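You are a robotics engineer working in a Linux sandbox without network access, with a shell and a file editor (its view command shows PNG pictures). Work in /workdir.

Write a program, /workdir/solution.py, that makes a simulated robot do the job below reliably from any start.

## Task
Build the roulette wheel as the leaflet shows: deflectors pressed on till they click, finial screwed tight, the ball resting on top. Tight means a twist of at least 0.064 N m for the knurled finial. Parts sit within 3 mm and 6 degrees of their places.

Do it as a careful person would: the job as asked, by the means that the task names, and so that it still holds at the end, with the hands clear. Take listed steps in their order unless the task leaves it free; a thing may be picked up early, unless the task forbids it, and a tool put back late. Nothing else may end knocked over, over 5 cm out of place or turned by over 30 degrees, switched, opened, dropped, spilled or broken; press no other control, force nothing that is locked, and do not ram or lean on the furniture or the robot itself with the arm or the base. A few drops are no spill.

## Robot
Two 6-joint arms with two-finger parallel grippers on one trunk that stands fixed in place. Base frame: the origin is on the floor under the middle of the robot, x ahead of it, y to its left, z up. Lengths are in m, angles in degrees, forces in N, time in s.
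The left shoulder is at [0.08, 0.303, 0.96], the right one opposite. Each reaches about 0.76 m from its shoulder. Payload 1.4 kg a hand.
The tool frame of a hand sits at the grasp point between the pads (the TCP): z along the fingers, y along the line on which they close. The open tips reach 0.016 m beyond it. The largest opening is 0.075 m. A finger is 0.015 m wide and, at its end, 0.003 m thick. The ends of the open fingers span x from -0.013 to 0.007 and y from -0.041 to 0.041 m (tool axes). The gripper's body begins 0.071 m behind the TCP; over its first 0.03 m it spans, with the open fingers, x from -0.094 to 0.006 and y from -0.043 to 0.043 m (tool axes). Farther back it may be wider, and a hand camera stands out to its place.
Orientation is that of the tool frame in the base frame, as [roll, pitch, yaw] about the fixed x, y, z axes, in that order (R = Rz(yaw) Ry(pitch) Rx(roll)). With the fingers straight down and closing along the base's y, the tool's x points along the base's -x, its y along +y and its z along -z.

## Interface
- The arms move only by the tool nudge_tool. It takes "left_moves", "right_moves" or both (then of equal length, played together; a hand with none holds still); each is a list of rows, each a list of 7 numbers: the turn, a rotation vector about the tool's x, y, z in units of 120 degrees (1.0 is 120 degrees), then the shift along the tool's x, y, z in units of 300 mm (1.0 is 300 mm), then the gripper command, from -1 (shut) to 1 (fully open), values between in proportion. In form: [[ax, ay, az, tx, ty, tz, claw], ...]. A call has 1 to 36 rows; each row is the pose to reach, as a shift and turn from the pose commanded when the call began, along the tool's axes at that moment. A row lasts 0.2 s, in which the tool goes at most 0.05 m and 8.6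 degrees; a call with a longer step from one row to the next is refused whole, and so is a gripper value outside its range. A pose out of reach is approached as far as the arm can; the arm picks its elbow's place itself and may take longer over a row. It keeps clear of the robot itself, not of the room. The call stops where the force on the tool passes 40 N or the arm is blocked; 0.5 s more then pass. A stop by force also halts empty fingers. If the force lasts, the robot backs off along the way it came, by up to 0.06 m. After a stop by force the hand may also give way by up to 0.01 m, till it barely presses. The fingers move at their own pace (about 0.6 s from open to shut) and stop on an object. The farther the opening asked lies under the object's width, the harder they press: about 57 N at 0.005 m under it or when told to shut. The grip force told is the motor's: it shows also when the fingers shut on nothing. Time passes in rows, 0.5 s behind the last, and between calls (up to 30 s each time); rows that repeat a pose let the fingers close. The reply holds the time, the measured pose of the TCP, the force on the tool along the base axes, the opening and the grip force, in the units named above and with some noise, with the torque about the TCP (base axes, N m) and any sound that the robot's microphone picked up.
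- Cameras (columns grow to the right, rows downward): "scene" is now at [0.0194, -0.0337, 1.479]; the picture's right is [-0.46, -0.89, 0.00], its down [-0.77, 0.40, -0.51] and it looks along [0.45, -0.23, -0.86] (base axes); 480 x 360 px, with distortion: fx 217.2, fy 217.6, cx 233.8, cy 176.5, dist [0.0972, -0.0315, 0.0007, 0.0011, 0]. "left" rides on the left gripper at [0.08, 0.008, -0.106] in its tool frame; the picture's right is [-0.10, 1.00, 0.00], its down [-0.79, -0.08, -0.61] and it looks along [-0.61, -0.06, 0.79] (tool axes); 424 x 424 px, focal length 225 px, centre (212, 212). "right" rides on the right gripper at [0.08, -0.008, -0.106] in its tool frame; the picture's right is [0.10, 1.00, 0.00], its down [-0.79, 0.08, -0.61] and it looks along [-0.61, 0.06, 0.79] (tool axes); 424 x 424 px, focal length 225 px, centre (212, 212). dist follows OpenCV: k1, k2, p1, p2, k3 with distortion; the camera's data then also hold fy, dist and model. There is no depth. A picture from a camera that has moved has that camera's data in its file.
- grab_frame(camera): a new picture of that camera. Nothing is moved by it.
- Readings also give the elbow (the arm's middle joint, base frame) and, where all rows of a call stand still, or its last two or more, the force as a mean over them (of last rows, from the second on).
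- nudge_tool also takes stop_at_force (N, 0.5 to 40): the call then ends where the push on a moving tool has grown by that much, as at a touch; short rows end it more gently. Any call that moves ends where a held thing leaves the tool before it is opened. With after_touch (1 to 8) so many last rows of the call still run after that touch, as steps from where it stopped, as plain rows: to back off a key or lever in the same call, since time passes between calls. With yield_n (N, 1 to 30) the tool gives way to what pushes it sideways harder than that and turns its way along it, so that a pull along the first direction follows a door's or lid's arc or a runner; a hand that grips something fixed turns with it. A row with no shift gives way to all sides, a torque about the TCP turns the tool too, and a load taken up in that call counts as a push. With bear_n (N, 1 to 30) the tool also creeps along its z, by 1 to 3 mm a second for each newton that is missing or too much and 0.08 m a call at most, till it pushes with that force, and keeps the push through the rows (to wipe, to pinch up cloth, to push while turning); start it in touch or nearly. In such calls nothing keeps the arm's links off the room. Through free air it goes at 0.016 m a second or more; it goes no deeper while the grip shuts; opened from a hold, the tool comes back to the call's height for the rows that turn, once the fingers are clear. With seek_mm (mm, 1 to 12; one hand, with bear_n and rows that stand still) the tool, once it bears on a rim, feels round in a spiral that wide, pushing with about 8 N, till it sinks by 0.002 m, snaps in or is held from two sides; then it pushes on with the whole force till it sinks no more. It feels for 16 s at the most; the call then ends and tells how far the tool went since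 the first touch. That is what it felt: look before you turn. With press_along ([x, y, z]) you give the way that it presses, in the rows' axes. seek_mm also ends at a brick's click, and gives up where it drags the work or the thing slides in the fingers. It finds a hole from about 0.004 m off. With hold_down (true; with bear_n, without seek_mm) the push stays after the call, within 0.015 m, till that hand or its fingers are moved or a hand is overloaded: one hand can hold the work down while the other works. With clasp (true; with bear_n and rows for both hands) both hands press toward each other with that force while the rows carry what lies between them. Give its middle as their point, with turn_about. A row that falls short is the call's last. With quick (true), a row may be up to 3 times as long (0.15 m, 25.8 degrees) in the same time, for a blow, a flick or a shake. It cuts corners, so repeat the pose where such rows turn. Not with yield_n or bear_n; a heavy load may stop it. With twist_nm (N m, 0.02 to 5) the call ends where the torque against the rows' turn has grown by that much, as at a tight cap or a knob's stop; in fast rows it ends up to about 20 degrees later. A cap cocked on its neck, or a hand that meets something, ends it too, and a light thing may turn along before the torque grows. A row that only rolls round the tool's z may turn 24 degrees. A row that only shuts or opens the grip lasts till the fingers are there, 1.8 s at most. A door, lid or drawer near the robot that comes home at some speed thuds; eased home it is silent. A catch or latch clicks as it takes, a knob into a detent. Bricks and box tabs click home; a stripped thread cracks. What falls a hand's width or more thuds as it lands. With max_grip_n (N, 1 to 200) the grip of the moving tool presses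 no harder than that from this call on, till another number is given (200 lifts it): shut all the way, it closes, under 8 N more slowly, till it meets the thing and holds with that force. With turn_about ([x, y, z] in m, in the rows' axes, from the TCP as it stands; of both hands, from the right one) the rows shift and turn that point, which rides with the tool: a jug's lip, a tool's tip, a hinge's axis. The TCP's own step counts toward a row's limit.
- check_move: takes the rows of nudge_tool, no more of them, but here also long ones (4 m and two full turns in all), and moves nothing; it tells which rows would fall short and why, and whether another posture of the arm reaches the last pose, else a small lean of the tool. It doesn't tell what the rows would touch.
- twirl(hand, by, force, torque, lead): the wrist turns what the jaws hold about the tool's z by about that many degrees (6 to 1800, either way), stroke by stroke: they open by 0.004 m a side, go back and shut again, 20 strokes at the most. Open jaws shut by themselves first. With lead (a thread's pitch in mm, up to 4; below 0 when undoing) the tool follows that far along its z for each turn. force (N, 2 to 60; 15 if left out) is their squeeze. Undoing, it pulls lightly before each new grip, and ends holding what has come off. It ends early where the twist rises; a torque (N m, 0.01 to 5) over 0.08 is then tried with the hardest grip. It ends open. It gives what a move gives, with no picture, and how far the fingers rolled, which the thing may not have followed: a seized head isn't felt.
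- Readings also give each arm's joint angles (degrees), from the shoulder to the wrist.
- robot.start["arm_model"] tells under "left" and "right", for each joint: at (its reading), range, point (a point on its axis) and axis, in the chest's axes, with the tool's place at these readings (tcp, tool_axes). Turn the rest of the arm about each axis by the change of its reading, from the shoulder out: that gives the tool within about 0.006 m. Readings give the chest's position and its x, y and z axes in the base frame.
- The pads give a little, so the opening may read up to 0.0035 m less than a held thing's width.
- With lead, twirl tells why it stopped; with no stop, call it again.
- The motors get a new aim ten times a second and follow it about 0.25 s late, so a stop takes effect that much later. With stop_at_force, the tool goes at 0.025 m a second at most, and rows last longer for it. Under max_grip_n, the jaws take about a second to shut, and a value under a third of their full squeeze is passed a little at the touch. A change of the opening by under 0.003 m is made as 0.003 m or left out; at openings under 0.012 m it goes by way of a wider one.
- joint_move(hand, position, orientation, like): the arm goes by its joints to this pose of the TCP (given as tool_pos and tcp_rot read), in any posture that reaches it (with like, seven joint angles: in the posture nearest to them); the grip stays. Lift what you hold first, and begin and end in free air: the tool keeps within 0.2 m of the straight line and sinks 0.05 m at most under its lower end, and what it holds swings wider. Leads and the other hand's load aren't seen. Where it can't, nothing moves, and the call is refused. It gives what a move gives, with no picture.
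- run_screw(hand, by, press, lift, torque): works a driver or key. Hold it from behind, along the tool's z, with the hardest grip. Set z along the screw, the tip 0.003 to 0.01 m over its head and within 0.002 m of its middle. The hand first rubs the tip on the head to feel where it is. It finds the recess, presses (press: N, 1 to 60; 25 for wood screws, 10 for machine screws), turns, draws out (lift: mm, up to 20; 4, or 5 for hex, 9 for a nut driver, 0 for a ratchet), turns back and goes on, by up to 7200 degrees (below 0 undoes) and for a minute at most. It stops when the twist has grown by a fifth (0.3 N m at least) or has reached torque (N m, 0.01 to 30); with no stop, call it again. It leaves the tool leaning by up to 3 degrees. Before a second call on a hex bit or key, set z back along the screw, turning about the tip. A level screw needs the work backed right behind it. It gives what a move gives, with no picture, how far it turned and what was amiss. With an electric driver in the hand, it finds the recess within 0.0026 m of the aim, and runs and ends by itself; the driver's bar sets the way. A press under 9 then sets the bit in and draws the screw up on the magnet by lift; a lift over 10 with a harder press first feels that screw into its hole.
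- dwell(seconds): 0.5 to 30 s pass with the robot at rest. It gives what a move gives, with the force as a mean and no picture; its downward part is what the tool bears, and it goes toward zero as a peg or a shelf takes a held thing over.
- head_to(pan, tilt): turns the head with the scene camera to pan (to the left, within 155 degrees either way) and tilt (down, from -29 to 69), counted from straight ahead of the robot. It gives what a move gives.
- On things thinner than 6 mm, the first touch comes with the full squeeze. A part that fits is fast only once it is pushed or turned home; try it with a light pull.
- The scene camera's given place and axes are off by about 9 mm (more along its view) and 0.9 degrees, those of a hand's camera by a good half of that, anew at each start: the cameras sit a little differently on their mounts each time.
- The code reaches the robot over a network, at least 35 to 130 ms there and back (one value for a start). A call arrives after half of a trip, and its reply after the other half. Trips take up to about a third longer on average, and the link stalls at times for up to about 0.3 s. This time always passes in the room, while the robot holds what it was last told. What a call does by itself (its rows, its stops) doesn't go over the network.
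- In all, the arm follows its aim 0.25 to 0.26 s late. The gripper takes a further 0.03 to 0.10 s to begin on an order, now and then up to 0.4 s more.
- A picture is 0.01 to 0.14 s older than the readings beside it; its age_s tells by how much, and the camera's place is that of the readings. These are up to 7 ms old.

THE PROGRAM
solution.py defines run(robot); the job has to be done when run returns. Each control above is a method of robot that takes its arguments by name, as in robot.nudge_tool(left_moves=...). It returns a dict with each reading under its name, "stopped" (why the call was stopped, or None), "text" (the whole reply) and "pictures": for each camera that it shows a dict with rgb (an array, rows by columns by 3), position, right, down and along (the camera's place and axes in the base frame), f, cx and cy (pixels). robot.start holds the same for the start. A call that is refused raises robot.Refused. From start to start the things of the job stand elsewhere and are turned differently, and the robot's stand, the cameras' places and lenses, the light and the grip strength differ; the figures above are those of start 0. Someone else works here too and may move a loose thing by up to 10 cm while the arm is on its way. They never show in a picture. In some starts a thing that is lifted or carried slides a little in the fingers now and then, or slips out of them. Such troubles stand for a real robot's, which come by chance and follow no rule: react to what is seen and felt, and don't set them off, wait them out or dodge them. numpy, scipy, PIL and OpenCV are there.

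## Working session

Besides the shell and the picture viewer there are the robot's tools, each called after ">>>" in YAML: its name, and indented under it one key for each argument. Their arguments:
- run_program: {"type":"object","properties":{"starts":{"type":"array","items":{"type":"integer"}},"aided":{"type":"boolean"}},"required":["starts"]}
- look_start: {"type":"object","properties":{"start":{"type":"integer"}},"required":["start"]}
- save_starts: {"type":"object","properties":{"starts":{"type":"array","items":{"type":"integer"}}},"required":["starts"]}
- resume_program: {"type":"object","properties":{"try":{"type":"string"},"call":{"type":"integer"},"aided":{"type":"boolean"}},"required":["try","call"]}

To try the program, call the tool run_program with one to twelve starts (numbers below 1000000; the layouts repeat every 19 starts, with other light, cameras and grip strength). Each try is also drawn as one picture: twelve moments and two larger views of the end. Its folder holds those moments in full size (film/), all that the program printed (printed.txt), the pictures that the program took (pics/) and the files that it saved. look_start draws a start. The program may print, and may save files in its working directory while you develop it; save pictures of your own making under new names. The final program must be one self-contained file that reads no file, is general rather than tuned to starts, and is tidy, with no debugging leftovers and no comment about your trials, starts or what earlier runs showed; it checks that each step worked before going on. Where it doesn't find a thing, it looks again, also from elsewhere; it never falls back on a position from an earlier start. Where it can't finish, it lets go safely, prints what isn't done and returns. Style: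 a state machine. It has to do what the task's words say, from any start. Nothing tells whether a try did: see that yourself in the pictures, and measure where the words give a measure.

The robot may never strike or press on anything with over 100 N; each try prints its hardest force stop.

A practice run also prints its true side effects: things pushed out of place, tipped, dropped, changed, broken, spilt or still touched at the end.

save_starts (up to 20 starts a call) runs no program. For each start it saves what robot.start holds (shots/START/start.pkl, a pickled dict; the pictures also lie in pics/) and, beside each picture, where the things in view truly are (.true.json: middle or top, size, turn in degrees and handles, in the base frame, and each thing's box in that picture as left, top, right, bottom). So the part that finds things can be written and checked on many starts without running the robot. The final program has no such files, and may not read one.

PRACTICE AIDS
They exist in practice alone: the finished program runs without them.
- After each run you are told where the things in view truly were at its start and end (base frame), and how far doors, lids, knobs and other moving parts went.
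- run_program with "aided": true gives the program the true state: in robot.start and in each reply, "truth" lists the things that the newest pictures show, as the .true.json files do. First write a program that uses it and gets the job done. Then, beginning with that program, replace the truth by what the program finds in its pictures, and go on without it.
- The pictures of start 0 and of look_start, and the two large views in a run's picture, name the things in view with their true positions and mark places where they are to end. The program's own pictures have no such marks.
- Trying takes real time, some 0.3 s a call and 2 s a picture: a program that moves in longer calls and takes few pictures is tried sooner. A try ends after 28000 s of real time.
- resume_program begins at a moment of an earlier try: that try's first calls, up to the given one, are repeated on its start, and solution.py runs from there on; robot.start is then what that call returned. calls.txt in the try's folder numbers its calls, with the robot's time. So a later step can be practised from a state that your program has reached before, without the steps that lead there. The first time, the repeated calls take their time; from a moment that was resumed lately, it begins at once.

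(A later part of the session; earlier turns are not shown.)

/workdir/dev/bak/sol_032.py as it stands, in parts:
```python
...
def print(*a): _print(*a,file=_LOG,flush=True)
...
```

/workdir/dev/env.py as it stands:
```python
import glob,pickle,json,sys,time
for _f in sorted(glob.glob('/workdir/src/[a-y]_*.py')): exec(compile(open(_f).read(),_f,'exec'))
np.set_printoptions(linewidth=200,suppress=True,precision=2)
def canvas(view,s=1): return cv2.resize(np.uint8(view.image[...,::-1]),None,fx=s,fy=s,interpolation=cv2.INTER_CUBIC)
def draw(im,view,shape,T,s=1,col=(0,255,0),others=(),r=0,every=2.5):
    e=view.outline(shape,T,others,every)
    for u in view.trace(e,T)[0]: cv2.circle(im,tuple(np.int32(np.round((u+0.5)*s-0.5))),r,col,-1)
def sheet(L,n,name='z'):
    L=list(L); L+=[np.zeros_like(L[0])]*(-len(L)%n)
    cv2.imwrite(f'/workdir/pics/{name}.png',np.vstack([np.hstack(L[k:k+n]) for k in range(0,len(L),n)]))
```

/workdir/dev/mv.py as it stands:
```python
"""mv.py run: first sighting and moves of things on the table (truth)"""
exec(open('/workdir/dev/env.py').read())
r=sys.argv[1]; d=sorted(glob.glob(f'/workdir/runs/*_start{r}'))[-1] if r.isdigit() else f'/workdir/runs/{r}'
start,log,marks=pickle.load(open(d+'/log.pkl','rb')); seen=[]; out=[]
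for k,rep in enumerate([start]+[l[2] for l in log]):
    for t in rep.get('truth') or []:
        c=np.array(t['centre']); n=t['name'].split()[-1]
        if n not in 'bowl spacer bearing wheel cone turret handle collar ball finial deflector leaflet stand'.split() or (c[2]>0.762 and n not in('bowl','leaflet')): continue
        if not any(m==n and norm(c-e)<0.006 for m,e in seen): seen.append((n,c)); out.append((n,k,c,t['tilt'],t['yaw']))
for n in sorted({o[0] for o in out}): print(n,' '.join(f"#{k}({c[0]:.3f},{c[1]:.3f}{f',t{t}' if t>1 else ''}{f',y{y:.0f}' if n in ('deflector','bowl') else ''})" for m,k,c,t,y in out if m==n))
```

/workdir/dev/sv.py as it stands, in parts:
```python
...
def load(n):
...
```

```bash
cd /workdir; grep -E "try|found|STATE" runs/034_start15/log.txt | cut -c1-150 | tail -22; python3 dev/mv.py 15; cat layouts.txt | head -60
```

```text
try turret 1.18 [ 0.5  -0.01  0.75] 0.01 [True, True] #37
found turret 1.18 [ 0.5  -0.01  0.75] 0.01 #37
try finial 0.66 [ 0.53 -0.18  0.74] 94.36 [True, True] #37
found finial 0.66 [ 0.53 -0.18  0.74] 94.36 #37
try bearing 1.07 [ 0.27 -0.68  0.74] 0.01 [False] #37
try collar 1.29 [0.39 0.04 0.74] 0.00 [] #37
try ball 1.54 [ 0.27 -0.59  0.75] 0.00 [True] #37
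found ball 1.54 [ 0.27 -0.59  0.75] 0.00 #37
try spacer 1.32 [ 0.31 -0.56  0.74] 0.01 [True] #37
found spacer 1.32 [ 0.31 -0.56  0.74] 0.01 #37
try cross 0.79 [ 0.49 -0.18  0.74] 0.01 [True, True] #37
found cross 0.79 [ 0.49 -0.18  0.74] 0.01 #37
try deflector 0.80 [ 0.58 -0.19  0.74] 0.00 [True, True] #37
found deflector 0.80 [ 0.58 -0.19  0.74] 0.00 #37
try deflector 0.75 [ 0.42 -0.08  0.74] 0.01 [True, False] #37
found deflector 0.75 [ 0.42 -0.08  0.74] 0.01 #37
try deflector 0.55 [ 0.15 -0.84  0.74] 0.00 [False, False] #37
try deflector 0.53 [ 0.55 -0.09  0.74] 0.01 [True, True] #37
found deflector 0.53 [ 0.55 -0.09  0.74] 0.01 #37
try deflector 0.51 [0.33 0.05 0.74] 0.00 [True] #37
found deflector 0.51 [0.33 0.05 0.74] 0.00 #37
STATE CHOOSE 13 68.30 cpu 28 #37
ball #0(0.295,-0.596)
bearing #0(0.298,-0.679)
bowl #0(0.375,-0.380,y-90)
collar #0(0.407,0.037)
cone #0(0.325,-0.126)
deflector #0(0.575,-0.087,y179) #0(0.440,-0.081,y49) #0(0.352,0.048,y-29) #8(0.599,-0.192,y121)
finial #0(0.551,-0.179,t90)
handle #0(0.514,-0.181)
leaflet #0(0.673,-0.481)
spacer #0(0.338,-0.559)
stand #0(0.295,-0.596)
turret #0(0.523,-0.015)
wheel #0(0.444,-0.718)
--- 0 [-27.3, 59.6] [0.3164, 0.3472, 0.9707] [0.1586, -0.5402, 1.0134] [0.0, -0.0, 0.9599]
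  roulette bowl        [0.434, -0.383, 0.797] [0.278, 0.278, 0.124] yaw -90.0 tilt 0 
  white spacer         [0.35, -0.636, 0.741] [0.022, 0.022, 0.012] yaw 166.0 tilt 0 
  ball bearing         [0.315, -0.682, 0.74] [0.03, 0.03, 0.01] yaw -172.0 tilt 0 
  numbered wheel       [0.505, -0.65, 0.752] [0.17, 0.17, 0.034] yaw -94.0 tilt 0 
  wooden cone          [0.319, -0.162, 0.749] [0.098, 0.098, 0.028] yaw -94.0 tilt 0 
  brass turret         [0.41, -0.05, 0.747] [0.036, 0.036, 0.025] yaw 104.0 tilt 0 
  cross handle         [0.44, -0.15, 0.74] [0.071, 0.071, 0.011] yaw 177.0 tilt 0 
  red collar           [0.562, -0.026, 0.738] [0.02, 0.02, 0.007] yaw -53.0 tilt 0 
  roulette ball        [0.35, -0.57, 0.753] [0.016, 0.016, 0.016] yaw -119.0 tilt 0 
  knurled finial       [0.581, -0.119, 0.747] [0.026, 0.026, 0.024] yaw -111.0 tilt 0 
  diamond deflector    [0.468, -0.038, 0.74] [0.025, 0.012, 0.01] yaw 63.0 tilt 0 
  diamond deflector    [0.504, 0.044, 0.74] [0.025, 0.012, 0.01] yaw 151.0 tilt 0 
  ball stand           [0.35, -0.57, 0.741] [0.032, 0.032, 0.012] yaw -119.0 tilt 0 
  brown chip carrier   [0.556, 0.67, 0.87] [0.166, 0.11, 0.271] yaw -60.0 tilt 0 {'handles': [[0.556, 0.67, 1.0]]}
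--- 1 [-33.4, 50.5] [0.3171, 0.3484, 0.9717] [0.2485, -0.3834, 0.9726] [-0.0001, 0.0, 0.96]
  roulette bowl        [0.393, -0.383, 0.797] [0.278, 0.278, 0.124] yaw -93.0 tilt 0 
  white spacer         [0.325, -0.644, 0.741] [0.022, 0.022, 0.012] yaw -124.0 tilt 0 
  numbered wheel       [0.45, -0.681, 0.752] [0.17, 0.17, 0.034] yaw -89.0 tilt 0 
  wooden cone          [0.556, -0.096, 0.755] [0.098, 0.098, 0.028] yaw 133.0 tilt 7 
  brass turret         [0.492, 0.017, 0.747] [0.036, 0.036, 0.025] yaw -102.0 tilt 0 
  cross handle         [0.532, -0.16, 0.741] [0.071, 0.071, 0.011] yaw -102.0 tilt 0 
  red collar           [0.507, 0.053, 0.738] [0.02, 0.02, 0.007] yaw 150.0 tilt 0 
  roulette ball        [0.262, -0.577, 0.753] [0.016, 0.016, 0.016] yaw -104.0 tilt 0 
  knurled finial       [0.385, -0.049, 0.747] [0.026, 0.026, 0.024] yaw -178.0 tilt 0 
  diamond deflector    [0.459, -0.181, 0.74] [0.025, 0.012, 0.01] yaw -84.0 tilt 0 
  diamond deflector    [0.411, -0.189, 0.74] [0.025, 0.012, 0.01] yaw -124.0 tilt 0 
  diamond deflector    [0.393, 0.051, 0.74] [0.025, 0.012, 0.01] yaw 53.0 tilt 0 
  diamond deflector    [0.374, -0.143, 0.74] [0.025, 0.012, 0.01] yaw 102.0 tilt 0 
  ball stand           [0.262, -0.577, 0.741] [0.032, 0.032, 0.012] yaw -104.0 tilt 0 
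  price card           [0.528, 0.625, 0.96] [0.07, 0.032, 0.04] yaw -62.0 tilt 0 
  brown chip carrier   [0.506, 0.67, 0.87] [0.166, 0.11, 0.271] yaw -60.0 tilt 0 {'handles': [[0.506, 0.67, 1.0]]}
--- 2 [8.7, 60.0] [0.2934, 0.2641, 1.0299] [0.2944, -0.413, 0.9707] [0.0001, -0.0, 0.9599]
  roulette bowl        [0.535, 0.002, 0.797] [0.278, 0.278, 0.124] yaw -45.0 tilt 0 
  white spacer         [0.703, -0.256, 0.741] [0.022, 0.022, 0.012] yaw 141.0 tilt 0 
  ball bearing         [0.602, -0.245, 0.74] [0.03, 0.03, 0.01] yaw 100.0 tilt 0 
  numbered wheel       [0.789, -0.128, 0.752] [0.17, 0.17, 0.034] yaw -52.0 tilt 0 
  wooden cone          [0.316, 0.107, 0.749] [0.098, 0.098, 0.028] yaw -19.0 tilt 0 
  brass turret         [0.508, 0.237, 0.747] [0.036, 0.036, 0.025] yaw -134.0 tilt 0 
  cross handle         [0.447, 0.208, 0.74] [0.071, 0.071, 0.011] yaw -48.0 tilt 0 
  red collar           [0.393, 0.105, 0.738] [0.02, 0.02, 0.007] yaw -134.0 tilt 0 
  roulette ball        [0.672, -0.194, 0.753] [0.016, 0.016, 0.016] yaw -46.0 tilt 0 
  knurled finial       [0.272, 0.349, 0.747] [0.026, 0.026, 0.024] yaw -32.0 tilt 0 
  diamond deflector    [0.389, 0.294, 0.74] [0.025, 0.012, 0.01] yaw 169.0 tilt 0 
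  diamond deflector    [0.406, 0.15, 0.74] [0.025, 0.012, 0.01] yaw 99.0 tilt 0 
  diamond deflector    [0.287, 0.235, 0.74] [0.025, 0.012, 0.01] yaw -167.0 tilt 0 
  diamond deflector    [0.353, 0.249, 0.74] [0.025, 0.012, 0.01] yaw 111.0 tilt 0 
  roulette leaflet     [0.68, 0.302, 0.868] [0.42, 0.193, 0.265] yaw -47.0 tilt 0 
--- 3 [-42.1, 52.9] [0.3155, 0.347, 0.971] [0.3044, -0.338, 1.0011] [0.0, -0.0001, 0.96]
  roulette bowl        [0.367, -0.317, 0.797] [0.278, 0.278, 0.124] yaw -92.0 tilt 0 
  white spacer         [0.429, -0.496, 0.741] [0.022, 0.022, 0.012] yaw -48.0 tilt 0 
  numbered wheel       [0.429, -0.66, 0.752] [0.17, 0.17, 0.034] yaw -112.0 tilt 0 
  wooden cone          [0.346, -0.102, 0.755] [0.098, 0.098, 0.028] yaw -86.0 tilt 7 
  brass turret         [0.571, -0.101, 0.747] [0.036, 0.036, 0.025] yaw -62.0 tilt 0 
  cross handle         [0.421, -0.065, 0.74] [0.071, 0.071, 0.011] yaw -60.0 tilt 0 
  red collar           [0.575, -0.143, 0.738] [0.02, 0.02, 0.007] yaw 55.0 tilt 0 
  roulette ball        [0.258, -0.502, 0.753] [0.016, 0.016, 0.016] yaw -112.0 tilt 0 
  knurled finial       [0.258, -0.124, 0.747] [0.026, 0.026, 0.024] yaw 122.0 tilt 0 
  diamond deflector    [0.368, -0.144, 0.74] [0.025, 0.012, 0.01] yaw -157.0 tilt 0 
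  diamond deflector    [0.44, 0.014, 0.74] [0.025, 0.012, 0.01] yaw -98.0 tilt 0 
```

```bash
cd /workdir; ls shots | head -50 | tr '\n' ' '; python3 - <<'E'
import cv2,numpy as np,glob
L=[cv2.imread(glob.glob(f'shots/{s}/pics/*scene*.png')[0]) for s in (2,3,5,6,8,13,15,17,18)]
cv2.imwrite('pics/z.png',np.vstack([np.hstack(L[k:k+3]) for k in (0,3,6)]))
E
```

```text
0 1 10 11 12 13 14 15 16 17 18 2 3 4 5 6 7 8 9 
```

View /workdir/pics/z.png

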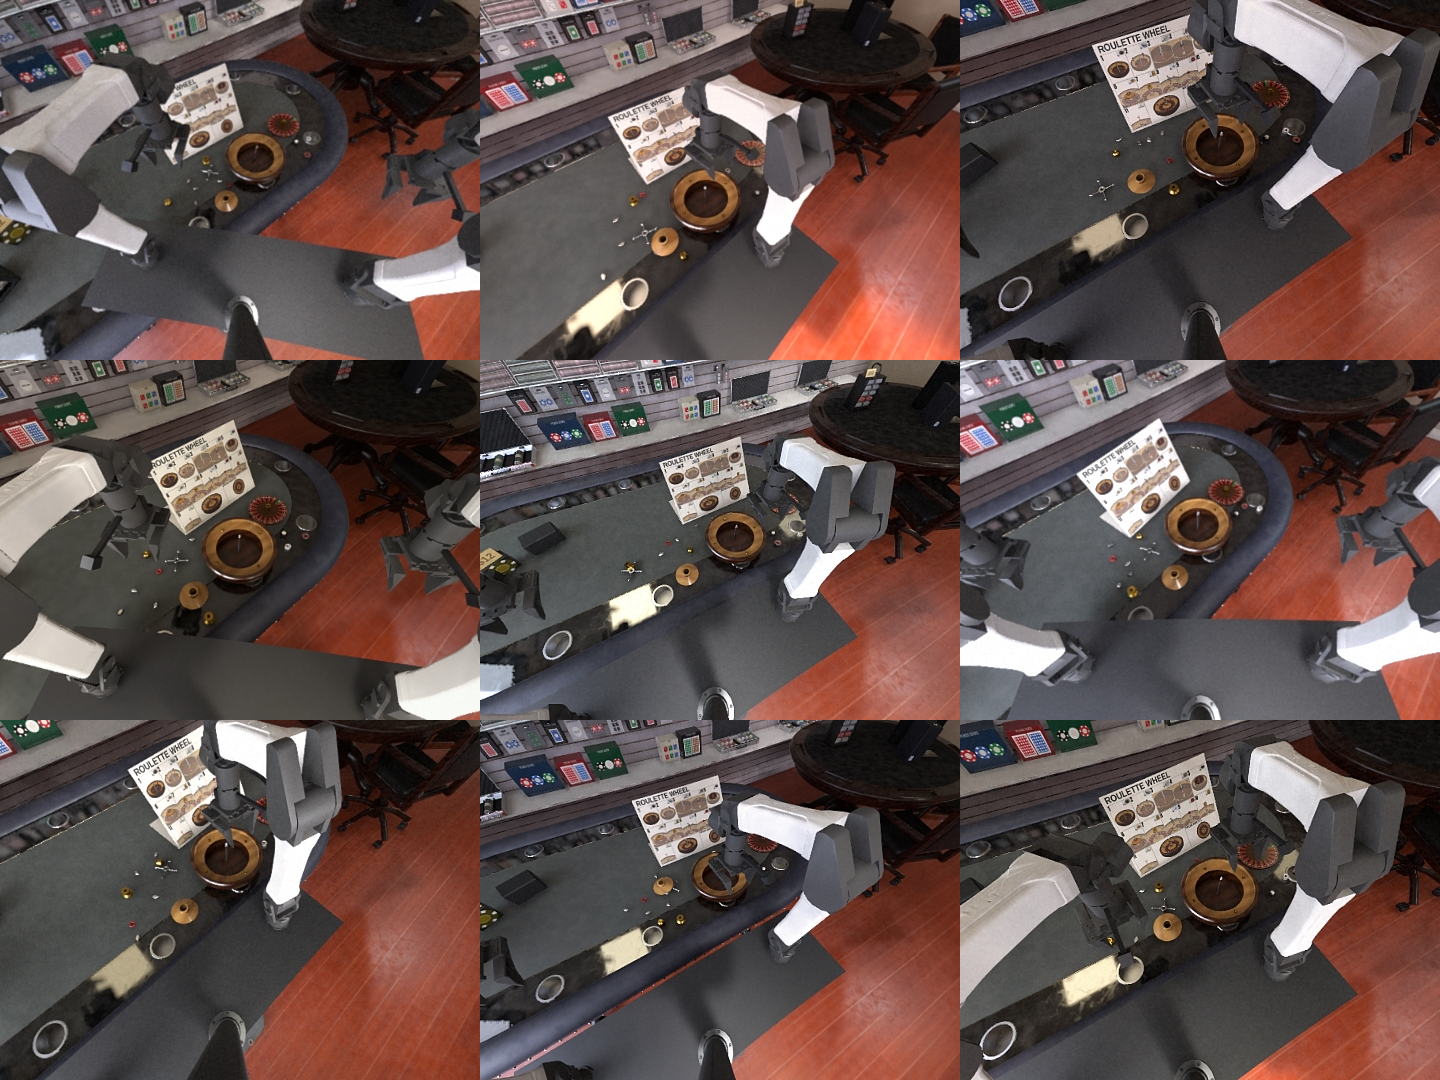

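```bash
cd /workdir; grep -n "def see_part" -A28 dev/bak/sol_032.py; cat dev/eng.py; python3 - <<'E'
import pickle
s,log,m=pickle.load(open('runs/034_start15/log.pkl','rb'))
print(log[15][2]['truth'][:2]); print({k:v for k,v in log[14][2].items() if k not in('truth',)})
E
```

```text
1204:    def see_part(self, arm, view, part):
1205-        found = search(view, part.shape, part.pose, self.calibration.doubt(arm, part), self.things(part))
1206-        seen = self.accept(arm, view, part, found, 0.8 * part.kind.least)
1207-        if seen and part.name == 'wheel':
1208-            part.place = part.place @ upright((0, 0, 0), green_pocket(view, part.pose) or 0.0)
1209-        return seen
1210-
1211-    def see_held(self, arm, view):
1212-        """Finds how the part lies between the fingers."""
1213-        part, turn = arm.held, np.kron(np.eye(2), axes(arm.pose))
1214-        prior = arm.pose @ part.gripped
1215-        play = turn @ variances(np.array([1.5, 0.4, 0.8]) * MM, np.array([0.4, 2, 1.5]) * DEG) @ turn.T
1216-        doubt = play + misreading(view.eye, part)
1217-        found = search(view, part.shape, prior, doubt)
1218-        part.place = inv(arm.pose) @ moved(prior, play @ np.linalg.solve(doubt, gap(found.pose, prior)))
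1219-        trace('held', found.score, found.count, gap(part.place, part.gripped) / spread(MM, DEG))
1220-        return found.score
1221-
1222-    # ---- finding the bowl
1223-
1224-    def park(self):
1225-        """Takes both arms up and aside, before anything is known of the table."""
1226-        for arm in self.arms:
1227-            arm.glide(raised(arm.read, max(1.04 - arm.read[2, 3], 0.001)))
1228-            arm.swing(self.parking(arm))
1229-
1230-    def head_look(self, pan, tilt):
1231-        self.robot.head_to(pan=float(pan), tilt=float(tilt))
1232-        return head_view(self.robot.grab_frame(camera='scene')['pictures']['scene'])
"""true offsets at first 'lower' of each engage try, in the hand's horizontal axes (x toward the camera)"""
exec(open('/workdir/dev/env.py').read())
import re,os
for d in sorted(glob.glob(sys.argv[1])):
    start,log,_=pickle.load(open(d+'/log.pkl','rb')); f=d+'/log2.txt' if os.path.exists(d+'/log2.txt') else d+'/log.txt'
    L=open(f).read().split('\n'); out=[]; name=''
    for i,l in enumerate(L):
        if l.startswith('carry'): name=l.split()[1]
        if l.startswith('STATE FIT'): out.append([])
        if l.startswith('lower') and L[i-1].startswith(('aligned','   HEARD')) and name==sys.argv[2] and len(out[-1])<4:
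            k=int(l.split('#')[1]); est=np.array(re.search(r'\[(.*?)\]',l).group(1).split(),float)
            n,kw,r,_=log[k-1]; side='left' if 'left_moves' in kw else 'right'
            bw=[t for q in log[:k] for t in q[2].get('truth') or [] if 'bowl' in t['name']][-1]
            S=sorted([t for t in r['truth'] if name in t['name']],key=lambda t:norm(np.subtract(t['centre'],r[side+'_tool_pos'])))
            if not S: continue
            c=np.array(S[0]['centre']); goals=np.array(bw['centre'])+(0.104 if name=='deflector' else 0)*level(QUARTERS+bw['yaw']*DEG); e=(c-goals[norm(goals-c).argmin()])*[1,1,0]
            if norm(e)>0.02: continue
            R=Rotation.from_euler('xyz',r[side+'_tcp_rot'],degrees=True).as_matrix(); x=unit(R[:,0]*[1,1,0]); y=np.cross(x,UP)
            K=KINDS[name]; h=(c[2]-TABLE-K.seat-K.height/2)*1e3
            out[-1].append(f"[{e@x*1e3:4.1f},{e@y*1e3:4.1f} h{h:4.1f}|est {est@x:4.1f},{est@y:4.1f} h{est[2]:4.1f}]")
    print(os.path.basename(d))
    for o in [o for o in out if o][:5]: print('  ',' '.join(o))
[{'name': 'roulette bowl', 'centre': [0.375, -0.38, 0.797], 'size': [0.278, 0.278, 0.124], 'yaw': -90.0, 'tilt': 0, 'foot_top_z': [0.735, 0.859]}, {'name': 'white spacer', 'centre': [0.338, -0.559, 0.741], 'size': [0.022, 0.022, 0.012], 'yaw': -76.0, 'tilt': 0, 'foot_top_z': [0.735, 0.747]}]
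{'stopped': None, 'text': "clock: 26.8\nleft_tool_pos: [0.1742, 0.4626, 1.0674]\nleft_tcp_rot: [179.8, 20.0, -125.3]\nleft_force: [-0.2, -0.1, 0.3]\nleft_ft_torque: [0.0, 0.0, -0.03]\nleft_gripper_width: 0.0749\nleft_gripper_force: 0.1\nleft_joint angles: [-54.8, -20.7, 0.0, 100.8, 79.9, 90.1, -0.1]\nleft_elbow: [0.0181, 0.24, 1.207]\nright_tool_pos: [0.4242, -0.6277, 0.884]\nright_tcp_rot: [-179.8, 13.4, 139.8]\nright_force: [-1.0, 0.5, 0.2]\nright_ft_torque: [-0.03, -0.02, -0.03]\nright_gripper_width: 0.0749\nright_gripper_force: 0.1\nright_joint angles: [-41.9, 50.9, 0.0, 52.5, 63.2, 89.8, -1.6]\nright_elbow: [0.2269, -0.4501, 1.126]\nright joints allow a turn about the tool's z of: [120.0, -120.0]\nchest position: [-0.0, -0.0, 0.9601]\nchest axes: [[1.0, 0.0, 0.0], [0.0, 1.0, 0.0], [0.0, 0.0, 1.0]]\nhead pan, tilt: [-43.9, 50.0]", 'clock': 26.8, 'left_tool_pos': [0.1742, 0.4626, 1.0674], 'left_tcp_rot': [179.8, 20.0, -125.3], 'left_force': [-0.2, -0.1, 0.3], 'left_ft_torque': [0.0, 0.0, -0.03], 'left_gripper_width': 0.0749, 'left_gripper_force': 0.1, 'left_joint angles': [-54.8, -20.7, 0.0, 100.8, 79.9, 90.1, -0.1], 'left_elbow': [0.0181, 0.24, 1.207], 'right_tool_pos': [0.4242, -0.6277, 0.884], 'right_tcp_rot': [-179.8, 13.4, 139.8], 'right_force': [-1.0, 0.5, 0.2], 'right_ft_torque': [-0.03, -0.02, -0.03], 'right_gripper_width': 0.0749, 'right_gripper_force': 0.1, 'right_joint angles': [-41.9, 50.9, 0.0, 52.5, 63.2, 89.8, -1.6], 'right_elbow': [0.2269, -0.4501, 1.126], "right joints allow a turn about the tool's z of": [120.0, -120.0], 'chest position': [-0.0, -0.0, 0.9601], 'chest axes': [[1.0, 0.0, 0.0], [0.0, 1.0, 0.0], [0.0, 0.0, 1.0]], 'head pan, tilt': [-43.9, 50.0]}
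```

```bash
cd /workdir; ls pics | head -40; ls start0/pics; ls runs/032_start3 | head
```

```text
leaf.png
leaf2.png
parts.png
sheet0.png
sheet1.png
z.png
z1.png
z2.png
000_left.json
000_left.png
000_right.json
000_right.png
000_scene.json
000_scene.png
calls.txt
film
film.png
log.pkl
log.txt
log2.txt
marks.pkl
pics
printed.txt
solution.py
```

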